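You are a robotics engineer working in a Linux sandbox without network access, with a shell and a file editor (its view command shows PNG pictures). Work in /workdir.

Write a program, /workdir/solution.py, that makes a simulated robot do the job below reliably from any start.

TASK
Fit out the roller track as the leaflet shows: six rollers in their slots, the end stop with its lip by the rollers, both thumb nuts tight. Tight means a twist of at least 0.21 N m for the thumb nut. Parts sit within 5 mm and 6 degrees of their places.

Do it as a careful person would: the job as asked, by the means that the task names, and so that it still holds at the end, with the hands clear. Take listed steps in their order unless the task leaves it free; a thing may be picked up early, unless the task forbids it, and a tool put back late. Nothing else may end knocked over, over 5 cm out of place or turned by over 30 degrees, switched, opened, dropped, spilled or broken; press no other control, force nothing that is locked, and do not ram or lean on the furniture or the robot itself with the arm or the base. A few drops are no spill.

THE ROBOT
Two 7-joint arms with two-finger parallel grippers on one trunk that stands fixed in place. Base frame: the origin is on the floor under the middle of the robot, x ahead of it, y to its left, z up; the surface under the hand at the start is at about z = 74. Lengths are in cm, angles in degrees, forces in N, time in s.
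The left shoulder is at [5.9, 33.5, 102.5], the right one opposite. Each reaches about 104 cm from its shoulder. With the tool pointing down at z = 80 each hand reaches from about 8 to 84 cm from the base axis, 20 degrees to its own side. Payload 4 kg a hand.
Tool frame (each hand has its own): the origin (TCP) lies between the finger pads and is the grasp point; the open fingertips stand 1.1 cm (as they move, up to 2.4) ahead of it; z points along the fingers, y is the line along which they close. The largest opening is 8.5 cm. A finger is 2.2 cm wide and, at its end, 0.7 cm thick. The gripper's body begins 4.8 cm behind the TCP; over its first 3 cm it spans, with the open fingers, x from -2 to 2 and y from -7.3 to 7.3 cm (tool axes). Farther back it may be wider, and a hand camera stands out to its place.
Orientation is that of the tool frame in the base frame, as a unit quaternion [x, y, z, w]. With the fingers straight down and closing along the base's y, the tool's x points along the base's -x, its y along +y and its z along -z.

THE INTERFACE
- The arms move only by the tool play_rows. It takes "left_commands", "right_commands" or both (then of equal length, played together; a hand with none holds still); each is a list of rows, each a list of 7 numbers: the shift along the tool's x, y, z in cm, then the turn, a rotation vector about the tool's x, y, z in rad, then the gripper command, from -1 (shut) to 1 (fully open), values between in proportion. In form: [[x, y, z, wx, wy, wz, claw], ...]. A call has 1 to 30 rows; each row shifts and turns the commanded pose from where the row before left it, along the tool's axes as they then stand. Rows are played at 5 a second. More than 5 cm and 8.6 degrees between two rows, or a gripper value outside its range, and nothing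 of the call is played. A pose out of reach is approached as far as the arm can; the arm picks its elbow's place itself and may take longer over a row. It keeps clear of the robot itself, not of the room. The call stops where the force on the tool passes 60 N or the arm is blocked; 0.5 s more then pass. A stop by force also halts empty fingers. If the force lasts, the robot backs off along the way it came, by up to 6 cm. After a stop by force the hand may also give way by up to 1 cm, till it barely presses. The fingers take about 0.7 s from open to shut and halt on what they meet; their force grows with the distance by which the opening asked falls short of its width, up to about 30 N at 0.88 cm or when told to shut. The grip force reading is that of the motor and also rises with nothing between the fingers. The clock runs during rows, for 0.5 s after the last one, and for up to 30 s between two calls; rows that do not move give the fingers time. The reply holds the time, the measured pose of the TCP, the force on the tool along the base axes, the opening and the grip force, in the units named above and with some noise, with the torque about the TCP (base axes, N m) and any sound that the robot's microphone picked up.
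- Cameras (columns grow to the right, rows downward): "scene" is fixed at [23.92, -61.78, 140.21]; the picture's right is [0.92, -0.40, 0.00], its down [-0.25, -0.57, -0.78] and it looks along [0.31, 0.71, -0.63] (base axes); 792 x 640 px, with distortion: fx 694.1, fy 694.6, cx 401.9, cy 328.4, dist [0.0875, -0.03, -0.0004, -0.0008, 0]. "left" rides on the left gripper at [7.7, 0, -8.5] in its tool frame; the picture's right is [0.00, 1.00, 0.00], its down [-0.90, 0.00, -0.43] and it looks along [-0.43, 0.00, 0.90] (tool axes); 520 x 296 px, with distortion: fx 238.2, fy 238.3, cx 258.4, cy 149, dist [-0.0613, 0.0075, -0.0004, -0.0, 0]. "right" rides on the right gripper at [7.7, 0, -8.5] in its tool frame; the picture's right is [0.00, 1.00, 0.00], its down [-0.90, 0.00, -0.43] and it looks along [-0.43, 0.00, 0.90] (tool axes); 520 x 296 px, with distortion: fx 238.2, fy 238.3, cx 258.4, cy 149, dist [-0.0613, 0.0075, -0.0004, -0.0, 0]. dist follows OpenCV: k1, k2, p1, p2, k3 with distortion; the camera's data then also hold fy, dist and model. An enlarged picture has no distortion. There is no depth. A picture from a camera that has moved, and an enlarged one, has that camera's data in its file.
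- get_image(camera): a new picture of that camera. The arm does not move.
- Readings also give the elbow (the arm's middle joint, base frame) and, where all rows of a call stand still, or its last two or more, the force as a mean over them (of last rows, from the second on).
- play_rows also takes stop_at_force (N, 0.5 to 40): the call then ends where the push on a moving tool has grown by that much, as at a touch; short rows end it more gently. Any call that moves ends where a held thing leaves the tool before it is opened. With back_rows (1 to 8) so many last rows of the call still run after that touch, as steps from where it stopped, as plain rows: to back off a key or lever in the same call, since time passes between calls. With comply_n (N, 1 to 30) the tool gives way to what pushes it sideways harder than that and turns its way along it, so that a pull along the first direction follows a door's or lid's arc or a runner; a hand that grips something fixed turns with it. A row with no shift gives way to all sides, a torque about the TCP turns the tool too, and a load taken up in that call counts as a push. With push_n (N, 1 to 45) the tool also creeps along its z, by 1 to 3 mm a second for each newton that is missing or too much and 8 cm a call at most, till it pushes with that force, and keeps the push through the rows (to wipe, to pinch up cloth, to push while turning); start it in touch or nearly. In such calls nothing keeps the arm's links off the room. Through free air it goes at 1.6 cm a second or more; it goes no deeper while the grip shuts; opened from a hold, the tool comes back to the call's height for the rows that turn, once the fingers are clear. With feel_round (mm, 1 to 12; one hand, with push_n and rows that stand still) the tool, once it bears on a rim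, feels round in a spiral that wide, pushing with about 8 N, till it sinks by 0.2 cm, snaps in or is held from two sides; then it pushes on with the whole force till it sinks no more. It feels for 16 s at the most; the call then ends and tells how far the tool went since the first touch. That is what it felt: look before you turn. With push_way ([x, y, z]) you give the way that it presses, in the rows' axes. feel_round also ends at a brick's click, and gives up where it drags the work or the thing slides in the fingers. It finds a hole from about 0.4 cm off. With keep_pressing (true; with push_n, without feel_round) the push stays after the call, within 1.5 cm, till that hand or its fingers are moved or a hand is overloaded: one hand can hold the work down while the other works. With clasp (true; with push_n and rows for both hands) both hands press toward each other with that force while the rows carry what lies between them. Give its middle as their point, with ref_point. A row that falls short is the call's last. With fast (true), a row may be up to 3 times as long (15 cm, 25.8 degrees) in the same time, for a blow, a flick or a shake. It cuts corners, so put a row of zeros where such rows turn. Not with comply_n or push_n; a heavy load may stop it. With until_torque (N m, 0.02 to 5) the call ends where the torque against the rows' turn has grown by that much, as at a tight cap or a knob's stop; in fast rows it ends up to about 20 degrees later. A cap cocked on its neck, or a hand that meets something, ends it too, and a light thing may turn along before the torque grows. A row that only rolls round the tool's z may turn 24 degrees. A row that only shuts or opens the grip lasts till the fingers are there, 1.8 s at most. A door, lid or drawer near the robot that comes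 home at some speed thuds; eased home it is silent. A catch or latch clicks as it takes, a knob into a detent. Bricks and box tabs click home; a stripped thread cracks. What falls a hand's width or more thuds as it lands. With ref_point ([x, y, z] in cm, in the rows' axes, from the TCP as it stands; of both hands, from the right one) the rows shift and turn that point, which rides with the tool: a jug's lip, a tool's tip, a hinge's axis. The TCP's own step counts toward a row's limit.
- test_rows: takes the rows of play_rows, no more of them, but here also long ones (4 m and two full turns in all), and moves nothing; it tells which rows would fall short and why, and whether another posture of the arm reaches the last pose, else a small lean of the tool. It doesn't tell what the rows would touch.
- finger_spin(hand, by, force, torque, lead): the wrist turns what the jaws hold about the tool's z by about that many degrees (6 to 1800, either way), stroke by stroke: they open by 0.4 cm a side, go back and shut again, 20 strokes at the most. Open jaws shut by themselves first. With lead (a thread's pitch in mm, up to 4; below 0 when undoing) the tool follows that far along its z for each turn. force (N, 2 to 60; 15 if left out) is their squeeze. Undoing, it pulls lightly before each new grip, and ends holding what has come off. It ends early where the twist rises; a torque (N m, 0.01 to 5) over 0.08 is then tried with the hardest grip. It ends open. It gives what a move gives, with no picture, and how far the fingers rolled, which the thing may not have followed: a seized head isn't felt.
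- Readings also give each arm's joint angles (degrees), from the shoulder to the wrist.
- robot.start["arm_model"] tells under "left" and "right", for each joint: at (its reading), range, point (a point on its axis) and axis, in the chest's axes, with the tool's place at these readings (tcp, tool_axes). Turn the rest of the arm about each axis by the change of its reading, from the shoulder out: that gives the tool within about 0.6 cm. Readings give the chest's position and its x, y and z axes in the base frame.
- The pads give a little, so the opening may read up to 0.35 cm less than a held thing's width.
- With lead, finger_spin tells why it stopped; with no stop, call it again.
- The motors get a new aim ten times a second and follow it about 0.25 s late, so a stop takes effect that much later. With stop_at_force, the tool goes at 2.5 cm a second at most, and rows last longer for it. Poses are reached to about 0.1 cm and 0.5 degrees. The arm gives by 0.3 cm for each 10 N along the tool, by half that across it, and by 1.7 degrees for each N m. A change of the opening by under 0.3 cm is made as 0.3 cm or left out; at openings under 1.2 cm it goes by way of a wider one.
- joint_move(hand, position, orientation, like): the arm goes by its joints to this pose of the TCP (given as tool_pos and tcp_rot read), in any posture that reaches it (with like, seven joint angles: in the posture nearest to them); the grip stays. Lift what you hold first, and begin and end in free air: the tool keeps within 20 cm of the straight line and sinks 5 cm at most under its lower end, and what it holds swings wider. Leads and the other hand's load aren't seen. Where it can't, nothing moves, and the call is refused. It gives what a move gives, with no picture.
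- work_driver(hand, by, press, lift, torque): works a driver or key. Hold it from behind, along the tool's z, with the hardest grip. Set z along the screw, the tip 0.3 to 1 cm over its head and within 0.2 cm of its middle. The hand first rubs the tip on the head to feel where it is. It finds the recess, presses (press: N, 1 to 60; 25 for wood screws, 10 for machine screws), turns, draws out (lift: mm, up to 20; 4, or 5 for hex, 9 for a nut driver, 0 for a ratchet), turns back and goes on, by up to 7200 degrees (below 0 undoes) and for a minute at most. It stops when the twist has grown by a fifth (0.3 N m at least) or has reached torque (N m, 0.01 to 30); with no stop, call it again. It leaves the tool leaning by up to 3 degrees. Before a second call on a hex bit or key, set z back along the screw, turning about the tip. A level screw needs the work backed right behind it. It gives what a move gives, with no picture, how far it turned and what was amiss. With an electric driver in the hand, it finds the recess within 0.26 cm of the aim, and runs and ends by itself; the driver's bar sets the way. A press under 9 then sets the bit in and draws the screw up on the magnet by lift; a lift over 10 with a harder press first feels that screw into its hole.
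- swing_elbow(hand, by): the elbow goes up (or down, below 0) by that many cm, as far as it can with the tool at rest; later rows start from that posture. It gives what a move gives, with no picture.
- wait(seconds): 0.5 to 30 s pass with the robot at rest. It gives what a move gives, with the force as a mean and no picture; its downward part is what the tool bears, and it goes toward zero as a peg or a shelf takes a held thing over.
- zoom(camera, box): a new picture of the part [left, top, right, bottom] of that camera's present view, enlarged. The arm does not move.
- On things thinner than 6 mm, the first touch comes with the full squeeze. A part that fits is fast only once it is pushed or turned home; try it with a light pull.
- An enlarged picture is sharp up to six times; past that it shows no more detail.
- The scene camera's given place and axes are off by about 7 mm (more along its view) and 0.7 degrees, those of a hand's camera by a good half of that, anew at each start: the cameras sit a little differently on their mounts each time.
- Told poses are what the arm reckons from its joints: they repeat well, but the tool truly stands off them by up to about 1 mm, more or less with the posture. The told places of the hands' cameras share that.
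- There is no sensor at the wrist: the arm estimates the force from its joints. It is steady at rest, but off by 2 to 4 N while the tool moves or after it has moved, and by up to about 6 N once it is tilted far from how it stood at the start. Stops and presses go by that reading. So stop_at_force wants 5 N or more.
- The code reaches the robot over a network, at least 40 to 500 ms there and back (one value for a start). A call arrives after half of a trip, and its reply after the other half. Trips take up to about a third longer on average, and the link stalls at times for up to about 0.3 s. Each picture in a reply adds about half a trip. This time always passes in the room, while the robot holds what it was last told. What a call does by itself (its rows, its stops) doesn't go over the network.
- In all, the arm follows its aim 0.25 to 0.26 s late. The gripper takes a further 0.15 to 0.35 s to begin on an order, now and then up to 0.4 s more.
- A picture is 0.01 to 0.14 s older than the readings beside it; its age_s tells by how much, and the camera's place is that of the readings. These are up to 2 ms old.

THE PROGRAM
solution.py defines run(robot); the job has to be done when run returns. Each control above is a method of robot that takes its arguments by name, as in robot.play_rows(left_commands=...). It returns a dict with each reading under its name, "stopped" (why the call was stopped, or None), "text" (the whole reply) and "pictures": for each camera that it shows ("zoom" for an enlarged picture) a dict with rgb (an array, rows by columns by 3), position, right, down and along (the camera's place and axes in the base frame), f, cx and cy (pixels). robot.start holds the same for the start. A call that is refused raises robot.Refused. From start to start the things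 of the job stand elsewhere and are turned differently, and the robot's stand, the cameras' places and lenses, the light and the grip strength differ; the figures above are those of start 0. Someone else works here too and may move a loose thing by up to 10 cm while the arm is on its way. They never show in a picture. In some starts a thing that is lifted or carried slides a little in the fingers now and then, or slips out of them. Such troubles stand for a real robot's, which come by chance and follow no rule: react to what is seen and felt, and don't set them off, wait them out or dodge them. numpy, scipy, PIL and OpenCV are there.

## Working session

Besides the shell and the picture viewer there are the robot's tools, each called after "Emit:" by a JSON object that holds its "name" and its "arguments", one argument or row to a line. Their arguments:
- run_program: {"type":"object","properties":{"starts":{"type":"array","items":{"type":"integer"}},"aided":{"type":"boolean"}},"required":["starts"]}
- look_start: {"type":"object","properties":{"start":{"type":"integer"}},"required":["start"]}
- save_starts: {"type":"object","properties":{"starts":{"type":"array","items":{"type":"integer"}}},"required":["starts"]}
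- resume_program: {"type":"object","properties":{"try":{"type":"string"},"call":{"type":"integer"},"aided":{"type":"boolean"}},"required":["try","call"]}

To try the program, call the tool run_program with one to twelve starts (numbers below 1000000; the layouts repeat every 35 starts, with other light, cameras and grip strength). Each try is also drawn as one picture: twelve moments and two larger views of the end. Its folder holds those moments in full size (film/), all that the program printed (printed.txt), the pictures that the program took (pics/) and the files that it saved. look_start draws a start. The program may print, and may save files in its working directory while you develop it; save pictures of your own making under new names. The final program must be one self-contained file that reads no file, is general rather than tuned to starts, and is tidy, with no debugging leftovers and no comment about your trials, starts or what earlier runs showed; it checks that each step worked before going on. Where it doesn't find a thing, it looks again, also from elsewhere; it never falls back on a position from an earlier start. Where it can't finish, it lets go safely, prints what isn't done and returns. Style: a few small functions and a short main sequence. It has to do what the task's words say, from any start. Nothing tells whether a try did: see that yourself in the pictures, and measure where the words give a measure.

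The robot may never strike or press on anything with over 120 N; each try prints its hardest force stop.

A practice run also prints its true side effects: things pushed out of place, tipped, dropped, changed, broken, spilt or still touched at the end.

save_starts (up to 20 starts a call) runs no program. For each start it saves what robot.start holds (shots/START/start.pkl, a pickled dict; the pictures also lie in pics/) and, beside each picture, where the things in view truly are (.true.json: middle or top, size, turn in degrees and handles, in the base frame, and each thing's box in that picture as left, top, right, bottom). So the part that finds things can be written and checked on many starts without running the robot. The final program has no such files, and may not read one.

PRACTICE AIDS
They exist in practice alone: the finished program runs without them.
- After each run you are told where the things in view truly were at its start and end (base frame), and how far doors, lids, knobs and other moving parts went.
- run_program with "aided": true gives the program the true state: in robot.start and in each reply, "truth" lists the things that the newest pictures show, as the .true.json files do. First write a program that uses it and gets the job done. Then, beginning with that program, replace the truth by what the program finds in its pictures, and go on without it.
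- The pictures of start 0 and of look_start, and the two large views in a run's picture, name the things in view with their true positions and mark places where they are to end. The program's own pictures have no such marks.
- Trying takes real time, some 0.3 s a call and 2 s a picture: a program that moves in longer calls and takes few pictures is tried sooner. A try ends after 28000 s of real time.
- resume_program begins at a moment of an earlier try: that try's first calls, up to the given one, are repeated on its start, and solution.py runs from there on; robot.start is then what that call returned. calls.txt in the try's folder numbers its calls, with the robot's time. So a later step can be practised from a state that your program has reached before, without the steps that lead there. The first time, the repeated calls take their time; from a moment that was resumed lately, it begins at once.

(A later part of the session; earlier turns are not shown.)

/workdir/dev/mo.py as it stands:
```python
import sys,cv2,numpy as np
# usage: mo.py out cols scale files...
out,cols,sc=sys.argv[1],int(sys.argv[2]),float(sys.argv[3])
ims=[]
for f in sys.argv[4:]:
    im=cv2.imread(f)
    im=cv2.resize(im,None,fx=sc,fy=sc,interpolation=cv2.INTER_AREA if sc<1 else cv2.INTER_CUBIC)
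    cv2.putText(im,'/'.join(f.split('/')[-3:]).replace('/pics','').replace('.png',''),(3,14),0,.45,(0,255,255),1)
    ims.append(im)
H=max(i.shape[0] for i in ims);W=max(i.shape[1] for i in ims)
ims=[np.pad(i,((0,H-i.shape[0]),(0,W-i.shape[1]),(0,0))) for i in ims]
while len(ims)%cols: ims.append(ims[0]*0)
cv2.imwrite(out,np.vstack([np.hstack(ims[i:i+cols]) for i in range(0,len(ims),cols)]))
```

Emit:
{"name": "run_program", "arguments": {
  "starts": [0]
}}

```text
start 0: the program ran to its end; ended at 66 s after 60 calls; force stops 0; side effects: none; picture: runs/005_start0/film.png
truly, at the start (base frame, cm): steel roller middle [55.2, -23.2, 76.3], turned 94.0 degrees; steel roller middle [60.2, 45.5, 76.3], turned 69.0 degrees; steel roller middle [55.6, -29.4, 76.3], turned 94.0 degrees; rubber roller middle [58.0, 39.7, 76.3], turned 69.0 degrees; steel roller middle [55.8, 33.9, 76.3], turned 69.0 degrees; rubber roller middle [54.8, -17.0, 76.3], turned 94.0 degrees; end stop middle [75.1, 16.8, 76.5], turned 13.0 degrees; thumb nut middle [58.0, 11.9, 74.8], turned -157.0 degrees; thumb nut middle [72.0, -16.2, 74.8], turned -47.0 degrees; roller board middle [55.2, -23.2, 74.6], turned -86.0 degrees; tape hub middle [55.3, -40.6, 76.4], turned 90.0 degrees; roller board middle [58.0, 39.7, 74.6], turned -111.0 degrees
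truly, at the end (base frame, cm): steel roller middle [55.2, -23.2, 76.3], turned 94.0 degrees; steel roller middle [60.2, 45.5, 76.3], turned 69.0 degrees; steel roller middle [55.6, -29.4, 76.3], turned 94.0 degrees; rubber roller middle [58.0, 39.7, 76.3], turned 69.0 degrees; steel roller middle [55.8, 33.9, 76.3], turned 69.0 degrees; rubber roller middle [54.8, -17.0, 76.3], turned 94.0 degrees; end stop middle [75.1, 16.8, 76.5], turned 13.0 degrees; thumb nut middle [58.0, 11.9, 74.8], turned -157.0 degrees; thumb nut middle [72.0, -16.2, 74.8], turned -47.0 degrees; roller board middle [58.0, 39.7, 74.6], turned -111.0 degrees; address label middle [54.5, 62.5, 81.5], turned -90.0 degrees; label feeder middle [58.6, 62.5, 77.7], turned -90.0 degrees; tape hub middle [55.3, -40.6, 76.4], turned 90.0 degrees; tape hub middle [55.3, -51.4, 76.4], turned 90.0 degrees; hub board middle [60.0, -46.0, 74.6], turned -90.0 degrees; roller board middle [55.2, -23.2, 74.6], turned -86.0 degrees
truly, parts that move: teal mailer right inner wall turns from 90 (shut) to 0 (open) degrees: 0 at the start, 0 to 0 on the way, 0 at the end; teal mailer right wall top turns from 90 (shut) to 0 (open) degrees: 0 at the start, 0 to 0 on the way, 0 at the end
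37.3, 65.9, -10.7, 21.8, 21.0, 102.1, 50.0] [-0.1, -1.2, 0.0]
right go [61.82  3.   93.99] -180 0 err [0.04 0.02 0.03] [0.23 0.23 0.11] None [30.7, 57.1, -7.8, 34.1, 6.5, 89.3, -34.9] [-1.4, -1.3, 1.0]
right go [61.82  3.   93.99] -180 0 err [ 0.03 -0.   -0.03] [-0.23  0.11  0.11] None [30.4, 56.7, -8.0, 35.1, 6.4, 88.4, -34.8] [-0.5, -1.4, 0.4]
right go [55.56  3.   93.53] -180 20 err [-0.06 -0.01 -0.03] [-0.09 -0.04 -0.13] None [42.2, 36.1, -0.7, 80.1, 18.1, 50.2, -52.8] [0.4, -3.3, 0.3]
right go [55.56  3.   93.53] -180 20 err [-0.03 -0.02 -0.05] [ 0.02  0.08 -0.11] None [42.2, 36.2, -0.7, 79.9, 18.1, 50.4, -52.8] [0.3, -3.6, 0.4]
right go [ 58.46 -20.    90.2 ] -180 0 err [0.08 0.01 0.1 ] [ 0.   -0.23  0.46] None [8.4, 38.8, -9.6, 78.6, 6.8, 63.0, -18.6] [-0.4, -0.7, 1.0]
right go [ 58.46 -20.    90.2 ] -180 0 err [0.   0.07 0.04] [ 0.34 -0.34 -0.11] None [8.7, 38.7, -9.3, 78.8, 6.9, 62.8, -19.3] [-0.7, -1.4, 1.4]
right go [60.32  1.21 93.99] -260 0 err [ 0.13 -0.08 -0.07] [ 0.32  0.03 -0.18] None [35.4, 52.0, 10.2, 44.7, -8.3, 84.2, -108.3] [0.1, -3.0, -0.2]
right go [60.32  1.21 93.99] -260 0 err [-0.04  0.    0.09] [ 0.32  0.03 -0.18] None [35.6, 51.7, 10.3, 44.9, -8.2, 84.2, -108.5] [1.5, -1.7, 0.1]
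right go [ 40. -40. 105.] -180 0 err [ 0.03 -0.06 -0.21] [-0.23 -0.57  0.23] None [-27.6, 6.5, -17.3, 99.6, 1.7, 73.6, 10.2] [0.7, -0.6, 0.6]
left go [57.54 11.57 95.88] 10 0 err [ 0.05 -0.07 -0.05] [-0.01  0.11 -0.02] None [3.9, 43.0, -38.4, 68.0, 25.8, 77.0, 129.9] [-0.5, 0.6, 1.6]
left go [57.54 11.57 95.88] 10 0 err [-0.04  0.1   0.03] [ 0.11  0.01 -0.02] None [3.8, 42.9, -38.4, 68.0, 25.8, 77.3, 130.0] [1.1, 1.2, 0.8]
left go [66.   12.18 93.99] 90 0 err [-0.01  0.03  0.03] [-0.   -0.32  0.08] None [12.2, 51.6, -18.7, 47.5, 14.4, 82.6, 63.9] [-1.3, 1.6, 0.2]
left go [66.   12.18 93.99] 90 0 err [-0.04  0.03  0.01] [0.32 0.32 0.08] None [12.7, 52.0, -18.4, 46.6, 14.7, 83.5, 63.9] [-0.8, 1.3, 1.1]
left go [61.82 12.   93.99] 180 0 err [-0.01  0.03 -0.02] [ 0.23 -0.11  0.  ] None [20.5, 43.8, 0.3, 60.8, -0.4, 75.2, -20.2] [0.6, -0.6, 0.6]
left go [61.82 12.   93.99] 180 0 err [ 0.   -0.02 -0.04] [-0.23 -0.34 -0.23] None [20.9, 43.8, 0.4, 60.8, 0.0, 75.2, -20.4] [0.2, -0.1, 0.7]
left go [58.46 38.   90.2 ] 180 0 err [-0.08 -0.01  0.02] [0.11 0.34 0.11] None [-5.3, 36.7, 0.6, 81.8, -0.4, 61.7, 5.8] [1.4, -0.2, 0.6]
left go [58.46 38.   90.2 ] 180 0 err [ 0.08  0.03 -0.01] [ 0.11 -0.23  0.23] None [-5.4, 36.6, 0.6, 82.1, -0.5, 61.1, 5.9] [0.1, 1.5, 1.0]
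```

```bash
cd /workdir; ls runs/005_start0; python3 - <<'E'
import pickle,numpy as np,cv2
np.set_printoptions(precision=3,suppress=True,linewidth=200)
V=pickle.load(open('runs/005_start0/views.pkl','rb'))
for i,(side,p,R,v) in enumerate(V):
    cv2.imwrite(f'dev/v{i:02d}.png',v['rgb'][:,:,::-1])
    if 'dist' in v: print(i,side,R.T@(v['position']-p),R.T@v['along'],R.T@v['right'])
print(len(V))
E
python3 dev/mo.py dev/a.png 4 0.95 dev/v0[0-9].png dev/v1[0-9].png dev/v2[0-3].png
```

```text
calls.txt
film
film.png
pics
printed.txt
solution.py
views.pkl
0 right [ 7.833  0.107 -8.486] [-0.43  -0.     0.903] [-0.  1.  0.]
5 right [ 7.756 -0.096 -8.535] [-0.431 -0.001  0.902] [0.    1.    0.001]
8 right [ 7.623 -0.059 -8.465] [-0.431  0.     0.902] [-0.     1.    -0.001]
13 right [ 7.614 -0.072 -8.536] [-0.43   0.001  0.903] [-0.     1.    -0.001]
18 right [ 7.631 -0.044 -8.465] [-0.432 -0.002  0.902] [-0.001  1.     0.001]
21 right [ 7.612  0.077 -8.523] [-0.43  -0.     0.903] [-0.001  1.    -0.   ]
24 left [ 7.707  0.237 -8.411] [-0.43  -0.001  0.903] [0.    1.    0.001]
28 left [ 7.493 -0.032 -8.403] [-0.43  -0.001  0.903] [-0.001  1.     0.001]
31 left [ 7.72  -0.195 -8.413] [-0.431  0.     0.902] [-0.     1.    -0.001]
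36 left [ 7.715 -0.182 -8.41 ] [-0.431 -0.001  0.902] [-0.002  1.    -0.   ]
38
```

View /workdir/dev/a.png

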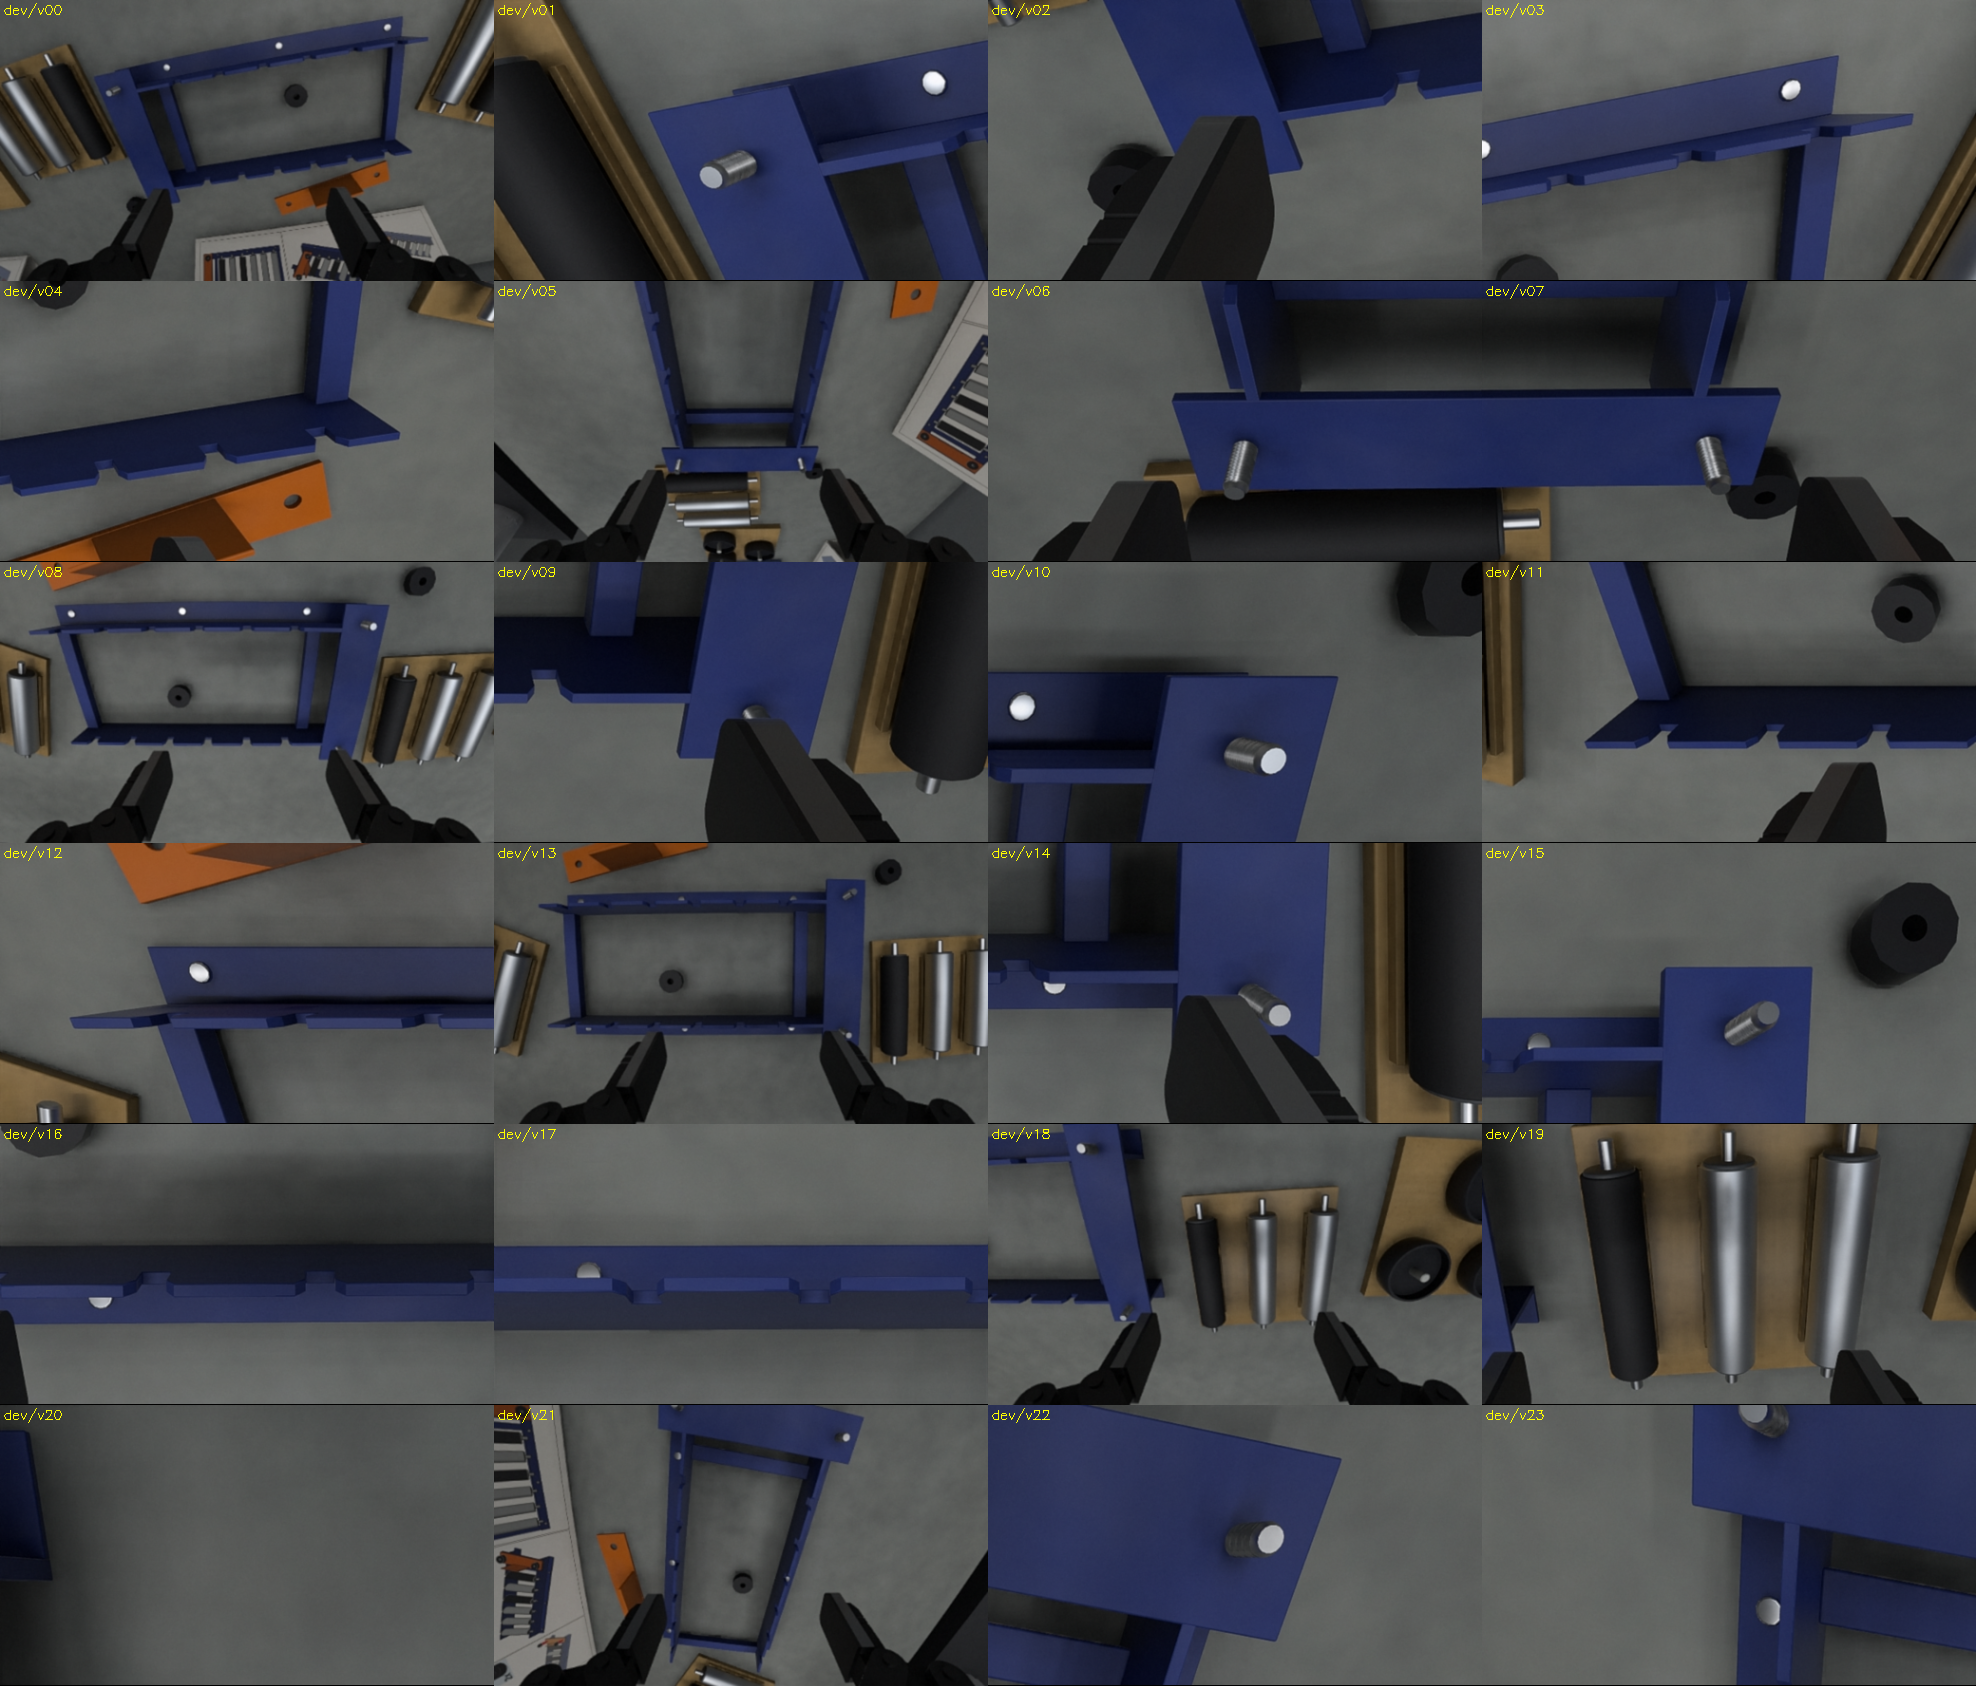

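```bash
cd /workdir; cat > dev/tri.py <<'E'
import pickle,numpy as np,cv2
np.set_printoptions(precision=2,suppress=True,linewidth=200)
V=pickle.load(open('runs/005_start0/views.pkl','rb'))
def ray(i,x,y):
    # x,y in montage coordinates
    v=V[i][3]; x=(x-(i%4)*494)/.95; y=(y-(i//4)*281)/.95
    d=v['along']+v['right']*(x-v['cx'])/v['f']+v['down']*(y-v['cy'])/v['f']
    return v['position'],d/np.linalg.norm(d)
def tri(*o):
    A=np.zeros((3,3));b=np.zeros(3)
    for a in o:
        p,d=ray(*a);M=np.eye(3)-np.outer(d,d);A+=M;b+=M@p
    return np.linalg.solve(A,b)
def at(i,x,y,z):
    p,d=ray(i,x,y);return p+d*(z-p[2])/d[2]
print('studA',tri((1,711,177),(6,1234,490),(14,1280,1015),(22,1271,1539)))
print('studB',tri((7,1720,485),(10,1273,761),(15,1768,1013)))
print('plate corner A out',tri((1,649,113),(22,1341,1459),(6,1200,488)))
print('plate corner B out',tri((10,1337,677),(15,1812,967)))
print('plate corner B in',tri((10,1172,676),(15,1667,967),(7,1781,396)))
print('plate corner A in',tri((1,789,85),(6,1173,401),(22,1276,1640)))
print('rail end near',tri((3,1913,114),(11,1585,744)))
print('rail end far',tri((4,399,437),(12,71,1018)))
print('flange',at(3,1838,56,74.3),at(12,148,947,74.3),at(1,733,90,74.3),at(10,1247,672,74.3))
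print('rivets',at(3,1791,89,74.4),at(12,199,972,74.4),at(1,933,83,74.4),at(10,1022,707,74.4))
print('slots near',[at(11,x,748,79) for x in (1650,1679,1755,1786,1860,1893)])
print('bar',at(11,1638,698,75.5),at(11,1668,700,75.5),at(9,591,635,75.5),at(9,633,635,75.5))
E
python3 dev/tri.py; python3 dev/mo.py dev/a.png 4 0.95 dev/v2[4-9].png dev/v3*.png
```

```text
studA [52.56 -8.19 81.66]
studB [67.16 -8.49 81.21]
plate corner A out [ 50.84 -10.25  79.89]
plate corner B out [ 68.94 -10.96  78.83]
plate corner B in [68.97 -6.37 79.56]
plate corner A in [50.85 -6.1  79.87]
rail end near [53.05 25.32 79.79]
rail end far [66.72 25.3  79.75]
flange [50.89 26.   74.3 ] [68.93 25.97 74.3 ] [ 50.87 -10.84  74.3 ] [ 68.97 -10.87  74.3 ]
rivets [51.82 24.1  74.4 ] [67.96 24.07 74.4 ] [51.85 -3.92 74.4 ] [67.96 -3.99 74.4 ]
slots near [array([52.28, 23.11, 79.  ]), array([52.29, 21.79, 79.  ]), array([52.3 , 18.33, 79.  ]), array([52.3 , 16.92, 79.  ]), array([52.32, 13.56, 79.  ]), array([52.32, 12.06, 79.  ])]
bar [52.76 25.79 75.5 ] [52.65 24.32 75.5 ] [52.8  -4.05 75.5 ] [52.8  -5.57 75.5 ]
```

View /workdir/dev/a.png

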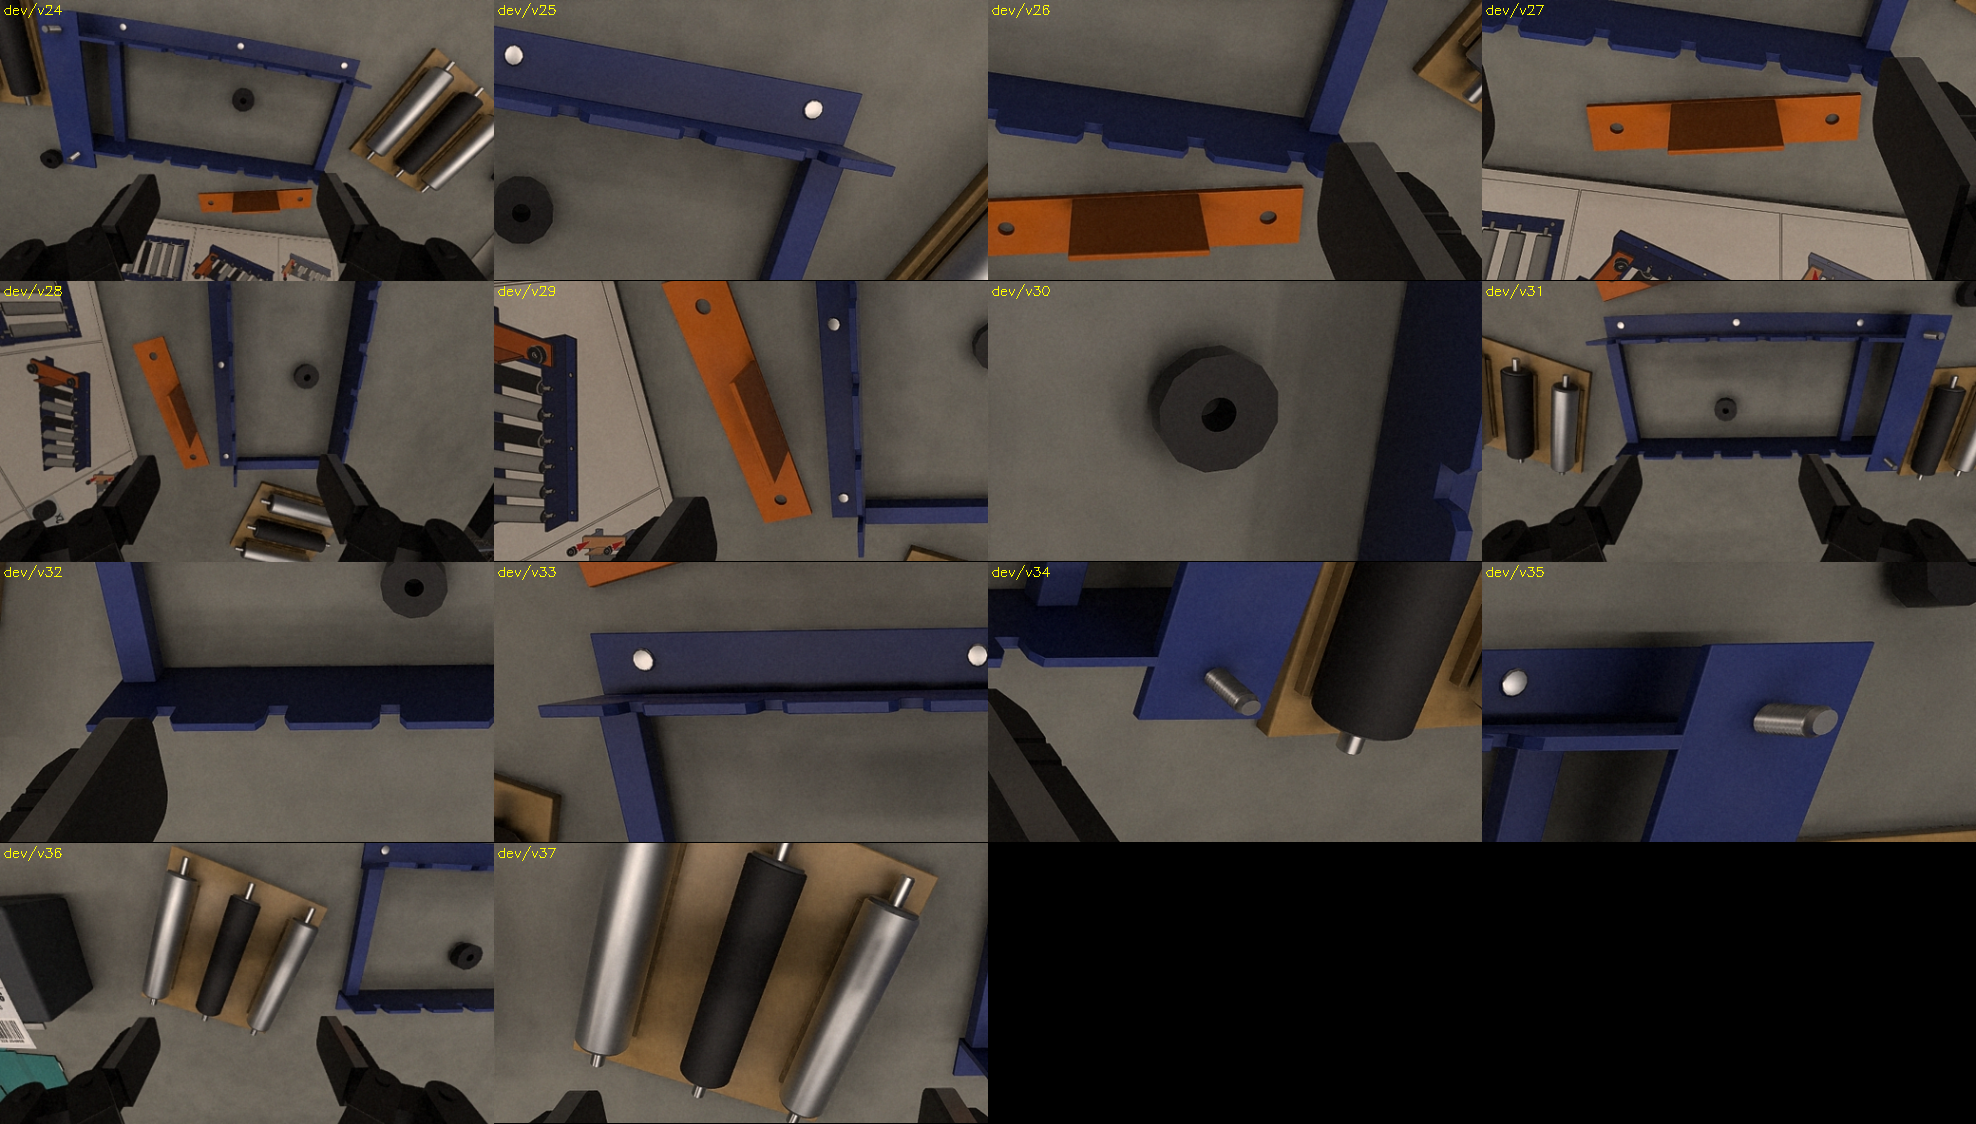

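```bash
cd /workdir; cat > dev/fitdims.py <<'E'
import pickle,numpy as np,cv2,sys
from scipy.spatial.transform import Rotation as Rot
from scipy.optimize import least_squares
from scipy.ndimage import map_coordinates,gaussian_filter
np.set_printoptions(precision=3,suppress=True,linewidth=200)
V=pickle.load(open('runs/005_start0/views.pkl','rb'))
MODE=sys.argv[1] if len(sys.argv)>1 else 'cam'
class View:
    def __init__(s,side,p,R,v):
        s.side=side;s.f,s.cx,s.cy=v['f'],v['cx'],v['cy'];im=v['rgb']
        if 'dist' in v:
            K=np.array([[v['f'],0,v['cx']],[0,v['fy'],v['cy']],[0,0,1]]);K2=K.copy();K2[1,1]=v['f']
            mx,my=cv2.initUndistortRectifyMap(K,np.array(v['dist']),None,K2,im.shape[1::-1],cv2.CV_32FC1)
            im=cv2.remap(im,mx,my,cv2.INTER_CUBIC)
        s.im=im.astype('f4');s.C=Rot.from_matrix(np.c_[v['right'],v['down'],v['along']]).as_matrix();s.o=np.array(v['position'])
        s.zoom='dist' not in v
        if MODE=='tool':
            s.o=p+s.C@np.array([[0,1,0],[-.9027,0,-.4303],[-.4303,0,.9027]])@np.array([7.7,0,-8.5])
    def proj(s,P,m):
        c=((P-s.o)@s.C-m[:3])@Rot.from_rotvec(m[3:6]).as_matrix()
        return c[...,:2]/c[...,2:]*s.f+[s.cx,s.cy]
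views=[View(*v) for v in V]
def box(x0,x1,y0,y1,z0,z1): return np.array([[x,y,z] for x in(x0,x1) for y in (y0,y1) for z in(z0,z1)])
def cyl(x,y,r,z0,z1,r1=None,n=24):
    a=np.arange(n)*2*np.pi/n
    return np.vstack([np.c_[x+q*np.cos(a),y+q*np.sin(a),a*0+z] for q,z in((r,z0),(r1 or r,z1))])
D0=dict(px=9.4,py0=-2.1,py1=2.1,pz0=5.1,pz1=5.5,ri=6.8,ro=7.2,y0=-2.1,y1=33.9,H=5.5,fo=9.1,ft=.3,s0=5.7,sp=5.0,sw=.4,sc=.75,sz=4.3,cz=5.1,b0=3.0,b1=4.4,b2=32.3,b3=33.7,bz0=.5,bz=2.0)
def frame(d):
    g=type('g',(),d);P=[box(-g.px,g.px,g.py0,g.py1,g.pz0,g.pz1),box(-g.ri,g.ri,g.b0,g.b1,g.bz0,g.bz),box(-g.ri,g.ri,g.b2,g.b3,g.bz0,g.bz)]
    for s in(1,-1):
        P+=[box(s*g.ri,s*g.fo,g.y0,g.y1,0,g.ft),box(s*g.ri,s*g.ro,g.y0,g.y1,0,g.sz)]
        for k in range(7):
            a=g.s0+(k-1)*g.sp;b=a+g.sp
            L=[(a+g.sw,g.sz-.3),(a+g.sw,g.cz),(a+g.sc,g.H)] if k else [(g.py1-1,g.sz-.3),(g.py1-1,g.H)]
            Rr=[(b-g.sw,g.sz-.3),(b-g.sw,g.cz),(b-g.sc,g.H)] if k<6 else [(g.y1,g.sz-.3),(g.y1,g.H)]
            P.append(np.array([[s*x,y,z] for x in(g.ri,g.ro) for y,z in L+Rr]))
    return P
def place(P,q):
    return P@Rot.from_euler('z',q[2]).as_matrix().T+[q[0],q[1],q[3]]
def outline(v,parts,q,m,step):
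    uv=[v.proj(place(p,q),m) for p in parts]
    H,W=v.im.shape[:2];S=3
    mask=np.zeros((H*S,W*S),'u1');I=[];off=0
    for u in uv:
        h=cv2.convexHull(u.astype('f4'),returnPoints=False)[:,0]
        cv2.fillConvexPoly(mask,np.round(((u[h]+.5)*S-.5)*16).astype('i4'),1,shift=4)
        for a,b in zip(h,np.roll(h,-1)):
            L=np.linalg.norm(u[a]-u[b]);n=max(int(L/step),1)
            if L<1e-3: continue
            for t in (np.arange(n)+.5)/n: I.append((off+a,off+b,t))
        off+=len(u)
    I=np.array(I);U=np.vstack(uv);a,b,t=I[:,0].astype(int),I[:,1].astype(int),I[:,2:]
    P=place(np.vstack(parts),q)
    pt=v.proj(P[a]*(1-t)+P[b]*t,m);d=U[b]-U[a];d/=np.linalg.norm(d,axis=1)[:,None];n=np.c_[d[:,1],-d[:,0]]
    ok=(pt>8).all(1)&(pt<[W-8,H-8]).all(1)
    for k in(1,3):
        o=np.clip(np.round((pt+k*n+.5)*S-.5).astype(int),0,[W*S-1,H*S-1]); ok&=mask[o[:,1],o[:,0]]==0
    return a[ok],b[ok],t[ok],pt[ok],n[ok]
def match(F,pt,n,rng,thr):
    s=np.arange(-rng-1.5,rng+1.51,.5);g=pt[:,None]+s[None,:,None]*n[:,None]
    pr=map_coordinates(F,[g[...,1],g[...,0]],order=1,mode='nearest')
    gr=pr[:,:-4]-pr[:,4:];k=gr[:,1:-1].argmax(1)+1;i=np.arange(len(k))
    a,b,c=gr[i,k-1],gr[i,k],gr[i,k+1];d=np.clip(.5*(a-c)/np.minimum(a-2*b+c,-1e-6),-1,1)
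    return pt+n*(s[k+2]+d*.5)[:,None],(b>thr)&(b>=a)&(b>=c)
def run(model,D0,feat,q0,m0,freem,thr,sched,fixz=False):
    keys=list(D0);x=np.r_[q0,m0,[D0[k] for k in keys]];x0=x.copy()
    M=lambda x,v:x[4:10] if v.side=='left' else x[10:16]
    Fs=[gaussian_filter(feat(v.im),1.0 if v.zoom else .6) for v in views]
    for rng,fd in sched:
        parts=model(dict(zip(keys,x[16:])));obs=[]
        for v,F in zip(views,Fs):
            a,b,t,pt,n=outline(v,parts,x[:4],M(x,v),8 if v.zoom else 4)
            if len(a)==0: continue
            tg,ok=match(F,pt,n,max(2,rng*v.f/238),thr);obs.append((v,a[ok],b[ok],t[ok],tg[ok],n[ok]))
        w=np.r_[0,0,0,1000 if fixz else 1,np.tile([1,1,1,50,50,50],2)*(1 if freem else 1e4),np.ones(len(keys))*fd]
        def res(x,split=False):
            P=place(np.vstack(model(dict(zip(keys,x[16:])))),x[:4])
            r=[((v.proj(P[a]*(1-t)+P[b]*t,M(x,v))-tg)*n).sum(1)*(238/v.f)**.5 for v,a,b,t,tg,n in obs]
            return r if split else np.concatenate(r+[(x-x0)*w])
        x=least_squares(res,x,loss='cauchy',f_scale=max(.3,rng/5),max_nfev=12,x_scale='jac').x
        r=res(x)[:-len(x)];print(rng,len(r),'med',np.median(abs(r)).round(3))
    print('q',x[:4],np.degrees(x[2]),'\nL',x[4:7],np.degrees(x[7:10]),'R',x[10:13],np.degrees(x[13:16]))
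    print({k:round(float(a),3) for k,a in zip(keys,x[16:])})
    parts=model(dict(zip(keys,x[16:])))
    for i,v in enumerate(views):
        im=cv2.resize(np.clip(v.im[:,:,::-1]*1.4,0,255).astype('u1'),None,fx=2,fy=2,interpolation=cv2.INTER_CUBIC)
        for p in outline(v,parts,x[:4],M(x,v),2)[3]: cv2.circle(im,tuple(np.round((p+.5)*2-.5).astype(int).tolist()),0,(0,255,0),-1)
        cv2.imwrite(f'dev/o{i:02d}.png',im)
    return x
if __name__=='__main__':
    x=run(frame,D0,lambda im:im[...,2]-im[...,0],[59.9,-8.35,0,74],np.zeros(12),True,5,[(7,100),(5,30),(3,5),(2,1),(1.5,1),(1,1),(1,1)])
    np.save(f'dev/x_{MODE}.npy',x)
E
(python3 dev/fitdims.py tool > dev/t.txt &  python3 dev/fitdims.py cam; wait; cat dev/t.txt)
```

```text
7 6577 med 0.417
5 8068 med 0.406
3 8016 med 0.355
2 7899 med 0.288
1.5 7839 med 0.266
1 8262 med 0.251
1 8223 med 0.247
q [59.775 -8.504 -0.011 73.859] -0.6511875789499301 
L [ 0.594  0.331 -0.225] [-0.285 -0.472  1.049] R [-0.207 -0.449 -0.459] [-0.091  0.109  0.77 ]
{'px': 9.614, 'py0': -2.559, 'py1': 1.884, 'pz0': 4.696, 'pz1': 5.006, 'ri': 6.903, 'ro': 7.27, 'y0': -2.205, 'y1': 34.875, 'H': 4.983, 'fo': 9.618, 'ft': 0.218, 's0': 6.592, 'sp': 5.054, 'sw': 0.697, 'sc': 0.943, 'sz': 4.979, 'cz': 4.94, 'b0': 2.906, 'b1': 4.514, 'b2': 33.095, 'b3': 34.667, 'bz0': 1.383, 'bz': 1.427}
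7 6544 med 0.305
5 8378 med 0.276
3 6854 med 0.246
2 6875 med 0.239
1.5 6847 med 0.224
1 6835 med 0.221
1 6864 med 0.221
q [59.997 -8.44  -0.001 73.964] -0.03604442110384157 
L [0.492 0.291 0.249] [-0.219 -0.178  0.517] R [-0.249 -0.494 -0.032] [-0.091  0.302  0.195]
{'px': 9.456, 'py0': -2.468, 'py1': 1.891, 'pz0': 4.586, 'pz1': 4.917, 'ri': 6.787, 'ro': 7.169, 'y0': -2.503, 'y1': 34.385, 'H': 4.88, 'fo': 9.464, 'ft': 0.158, 's0': 6.636, 'sp': 4.918, 'sw': 1.262, 'sc': 0.979, 'sz': 4.876, 'cz': -17.022, 'b0': 2.89, 'b1': 4.467, 'b2': 32.649, 'b3': 34.183, 'bz0': 1.293, 'bz': 1.36}
```

```bash
cd /workdir; cat > dev/rect.py <<'E'
import sys; sys.argv=['','tool']
from fitdims import *
x=np.load('dev/x_tool.npy');q=x[:4]
def rect(i,o,a,b,na,nb,res=.01):
    v=views[i];m=x[4:10] if v.side=='left' else x[10:16]
    u,w=np.meshgrid(np.arange(*na,res),np.arange(*nb,res))
    P=place((np.array(o,float)+u[...,None]*a+w[...,None]*b).reshape(-1,3),q)
    uv=v.proj(P,m).reshape(*u.shape,2).astype('f4')
    im=cv2.remap(v.im[:,:,::-1],uv[...,0],uv[...,1],cv2.INTER_CUBIC);im=np.clip(im*2,0,255).astype('u1')
    for k in np.arange(np.ceil(na[0]),na[1]):
        c=int((k-na[0])/res);im[::4,c]=(0,255,255);cv2.putText(im,f'{k:.0f}',(c+2,12),0,.45,(0,255,255))
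    for k in np.arange(np.ceil(nb[0]),nb[1]):
        c=int((k-nb[0])/res);im[c,::4]=(0,255,255);cv2.putText(im,f'{k:.0f}',(2,c+12),0,.45,(0,255,255))
    return im
X,Y,Z=np.eye(3)
a=rect(32,[-6.8,0,0],Y,-Z,(19,35),(-5.6,-2.6));b=rect(9,[-6.8,0,0],Y,-Z,(-3,13),(-5.6,0.2))
c=np.hstack([rect(i,[0,0,4.92],X,Y,(s*7.5-2,s*7.5+2),(-2.6,2.2)) for i,s in((1,-1),(10,1),(22,-1),(35,1))])
cv2.imwrite('dev/a.png',np.vstack([a,b,c]))
E
PYTHONPATH=dev python3 dev/rect.py
```

```text
Traceback (most recent call last):
  File "/workdir/dev/rect.py", line 2, in <module>
    from fitdims import *
  File "/workdir/dev/fitdims.py", line 1, in <module>
    import pickle,numpy as np,cv2,sys
ModuleNotFoundError: No module named 'cv2'
```

View /workdir/dev/a.png

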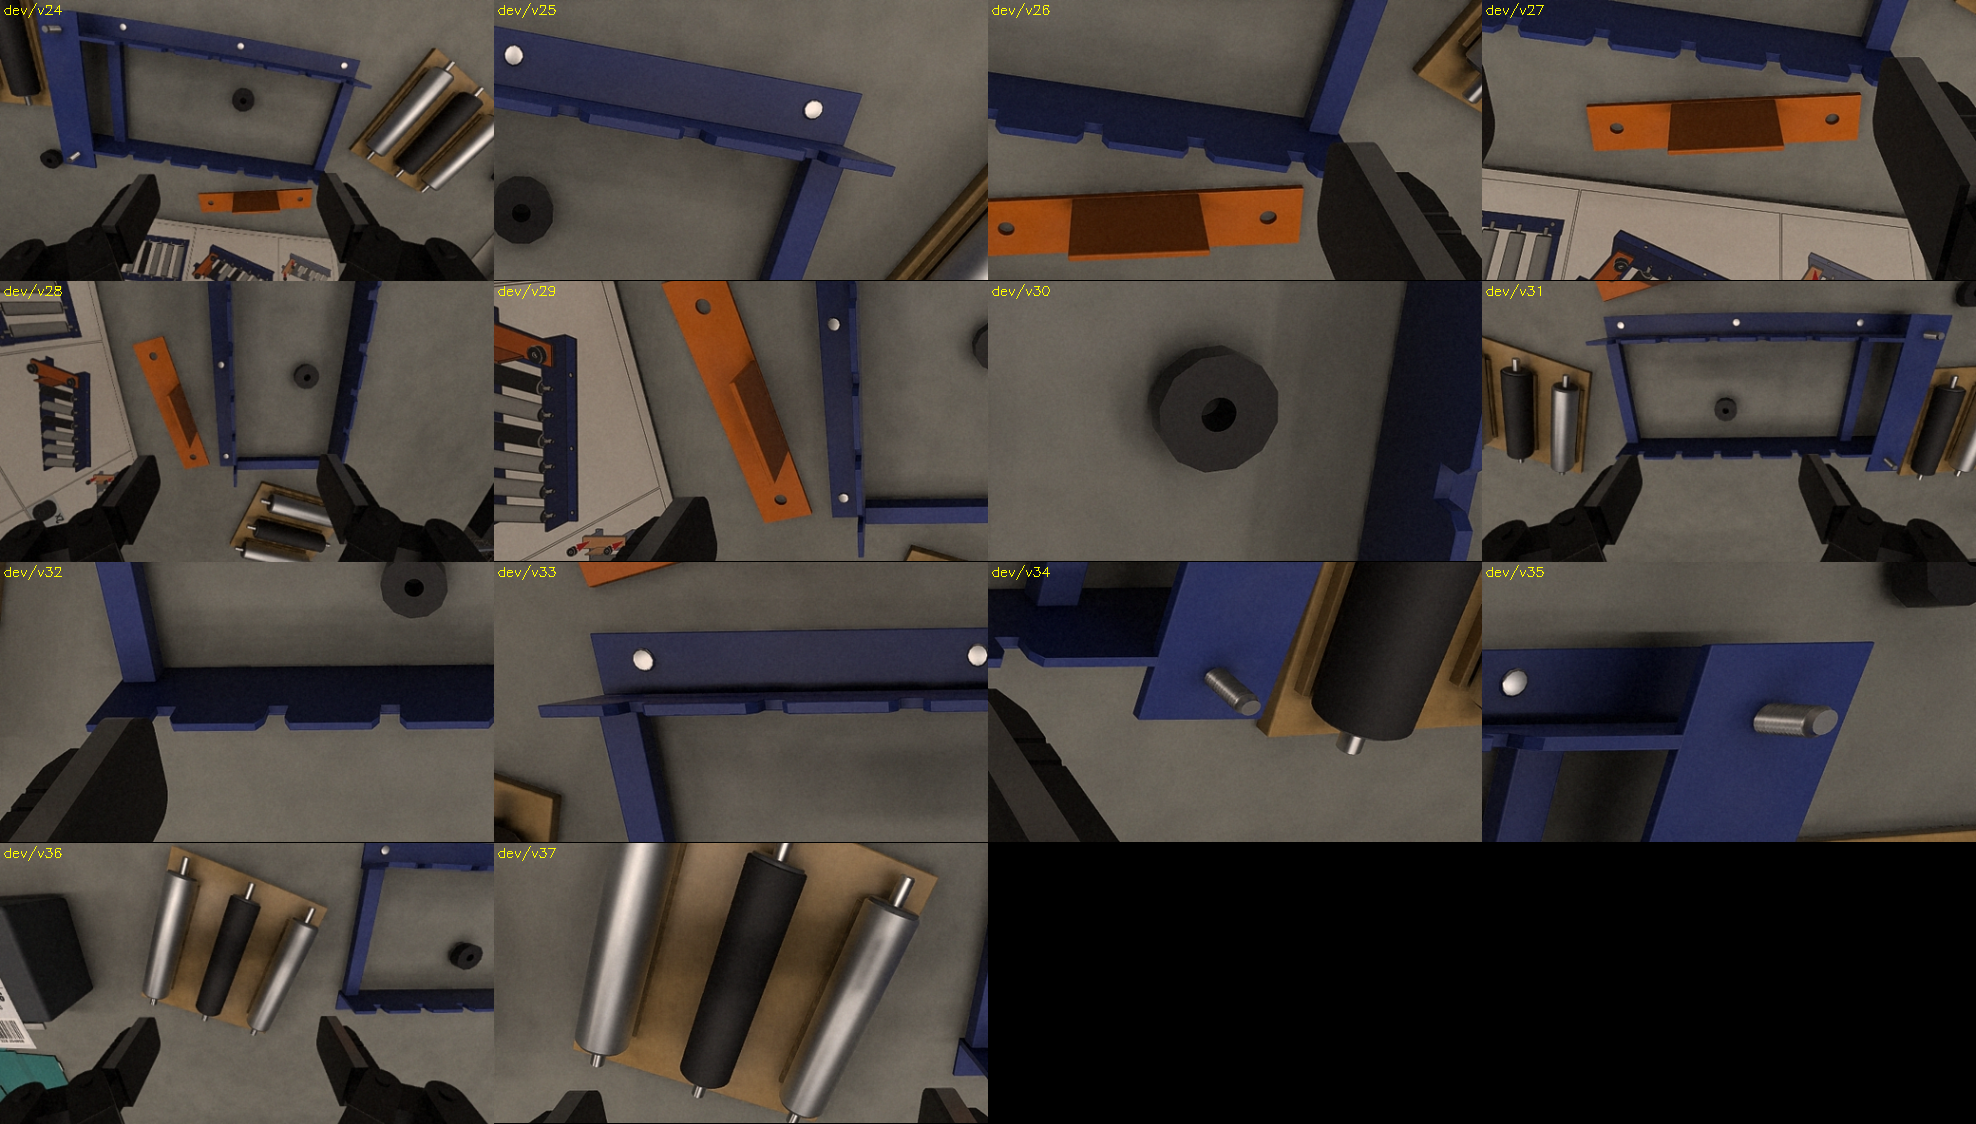

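```bash
cd /workdir; python3 dev/rect.py && echo ok
```

```text
ok
```

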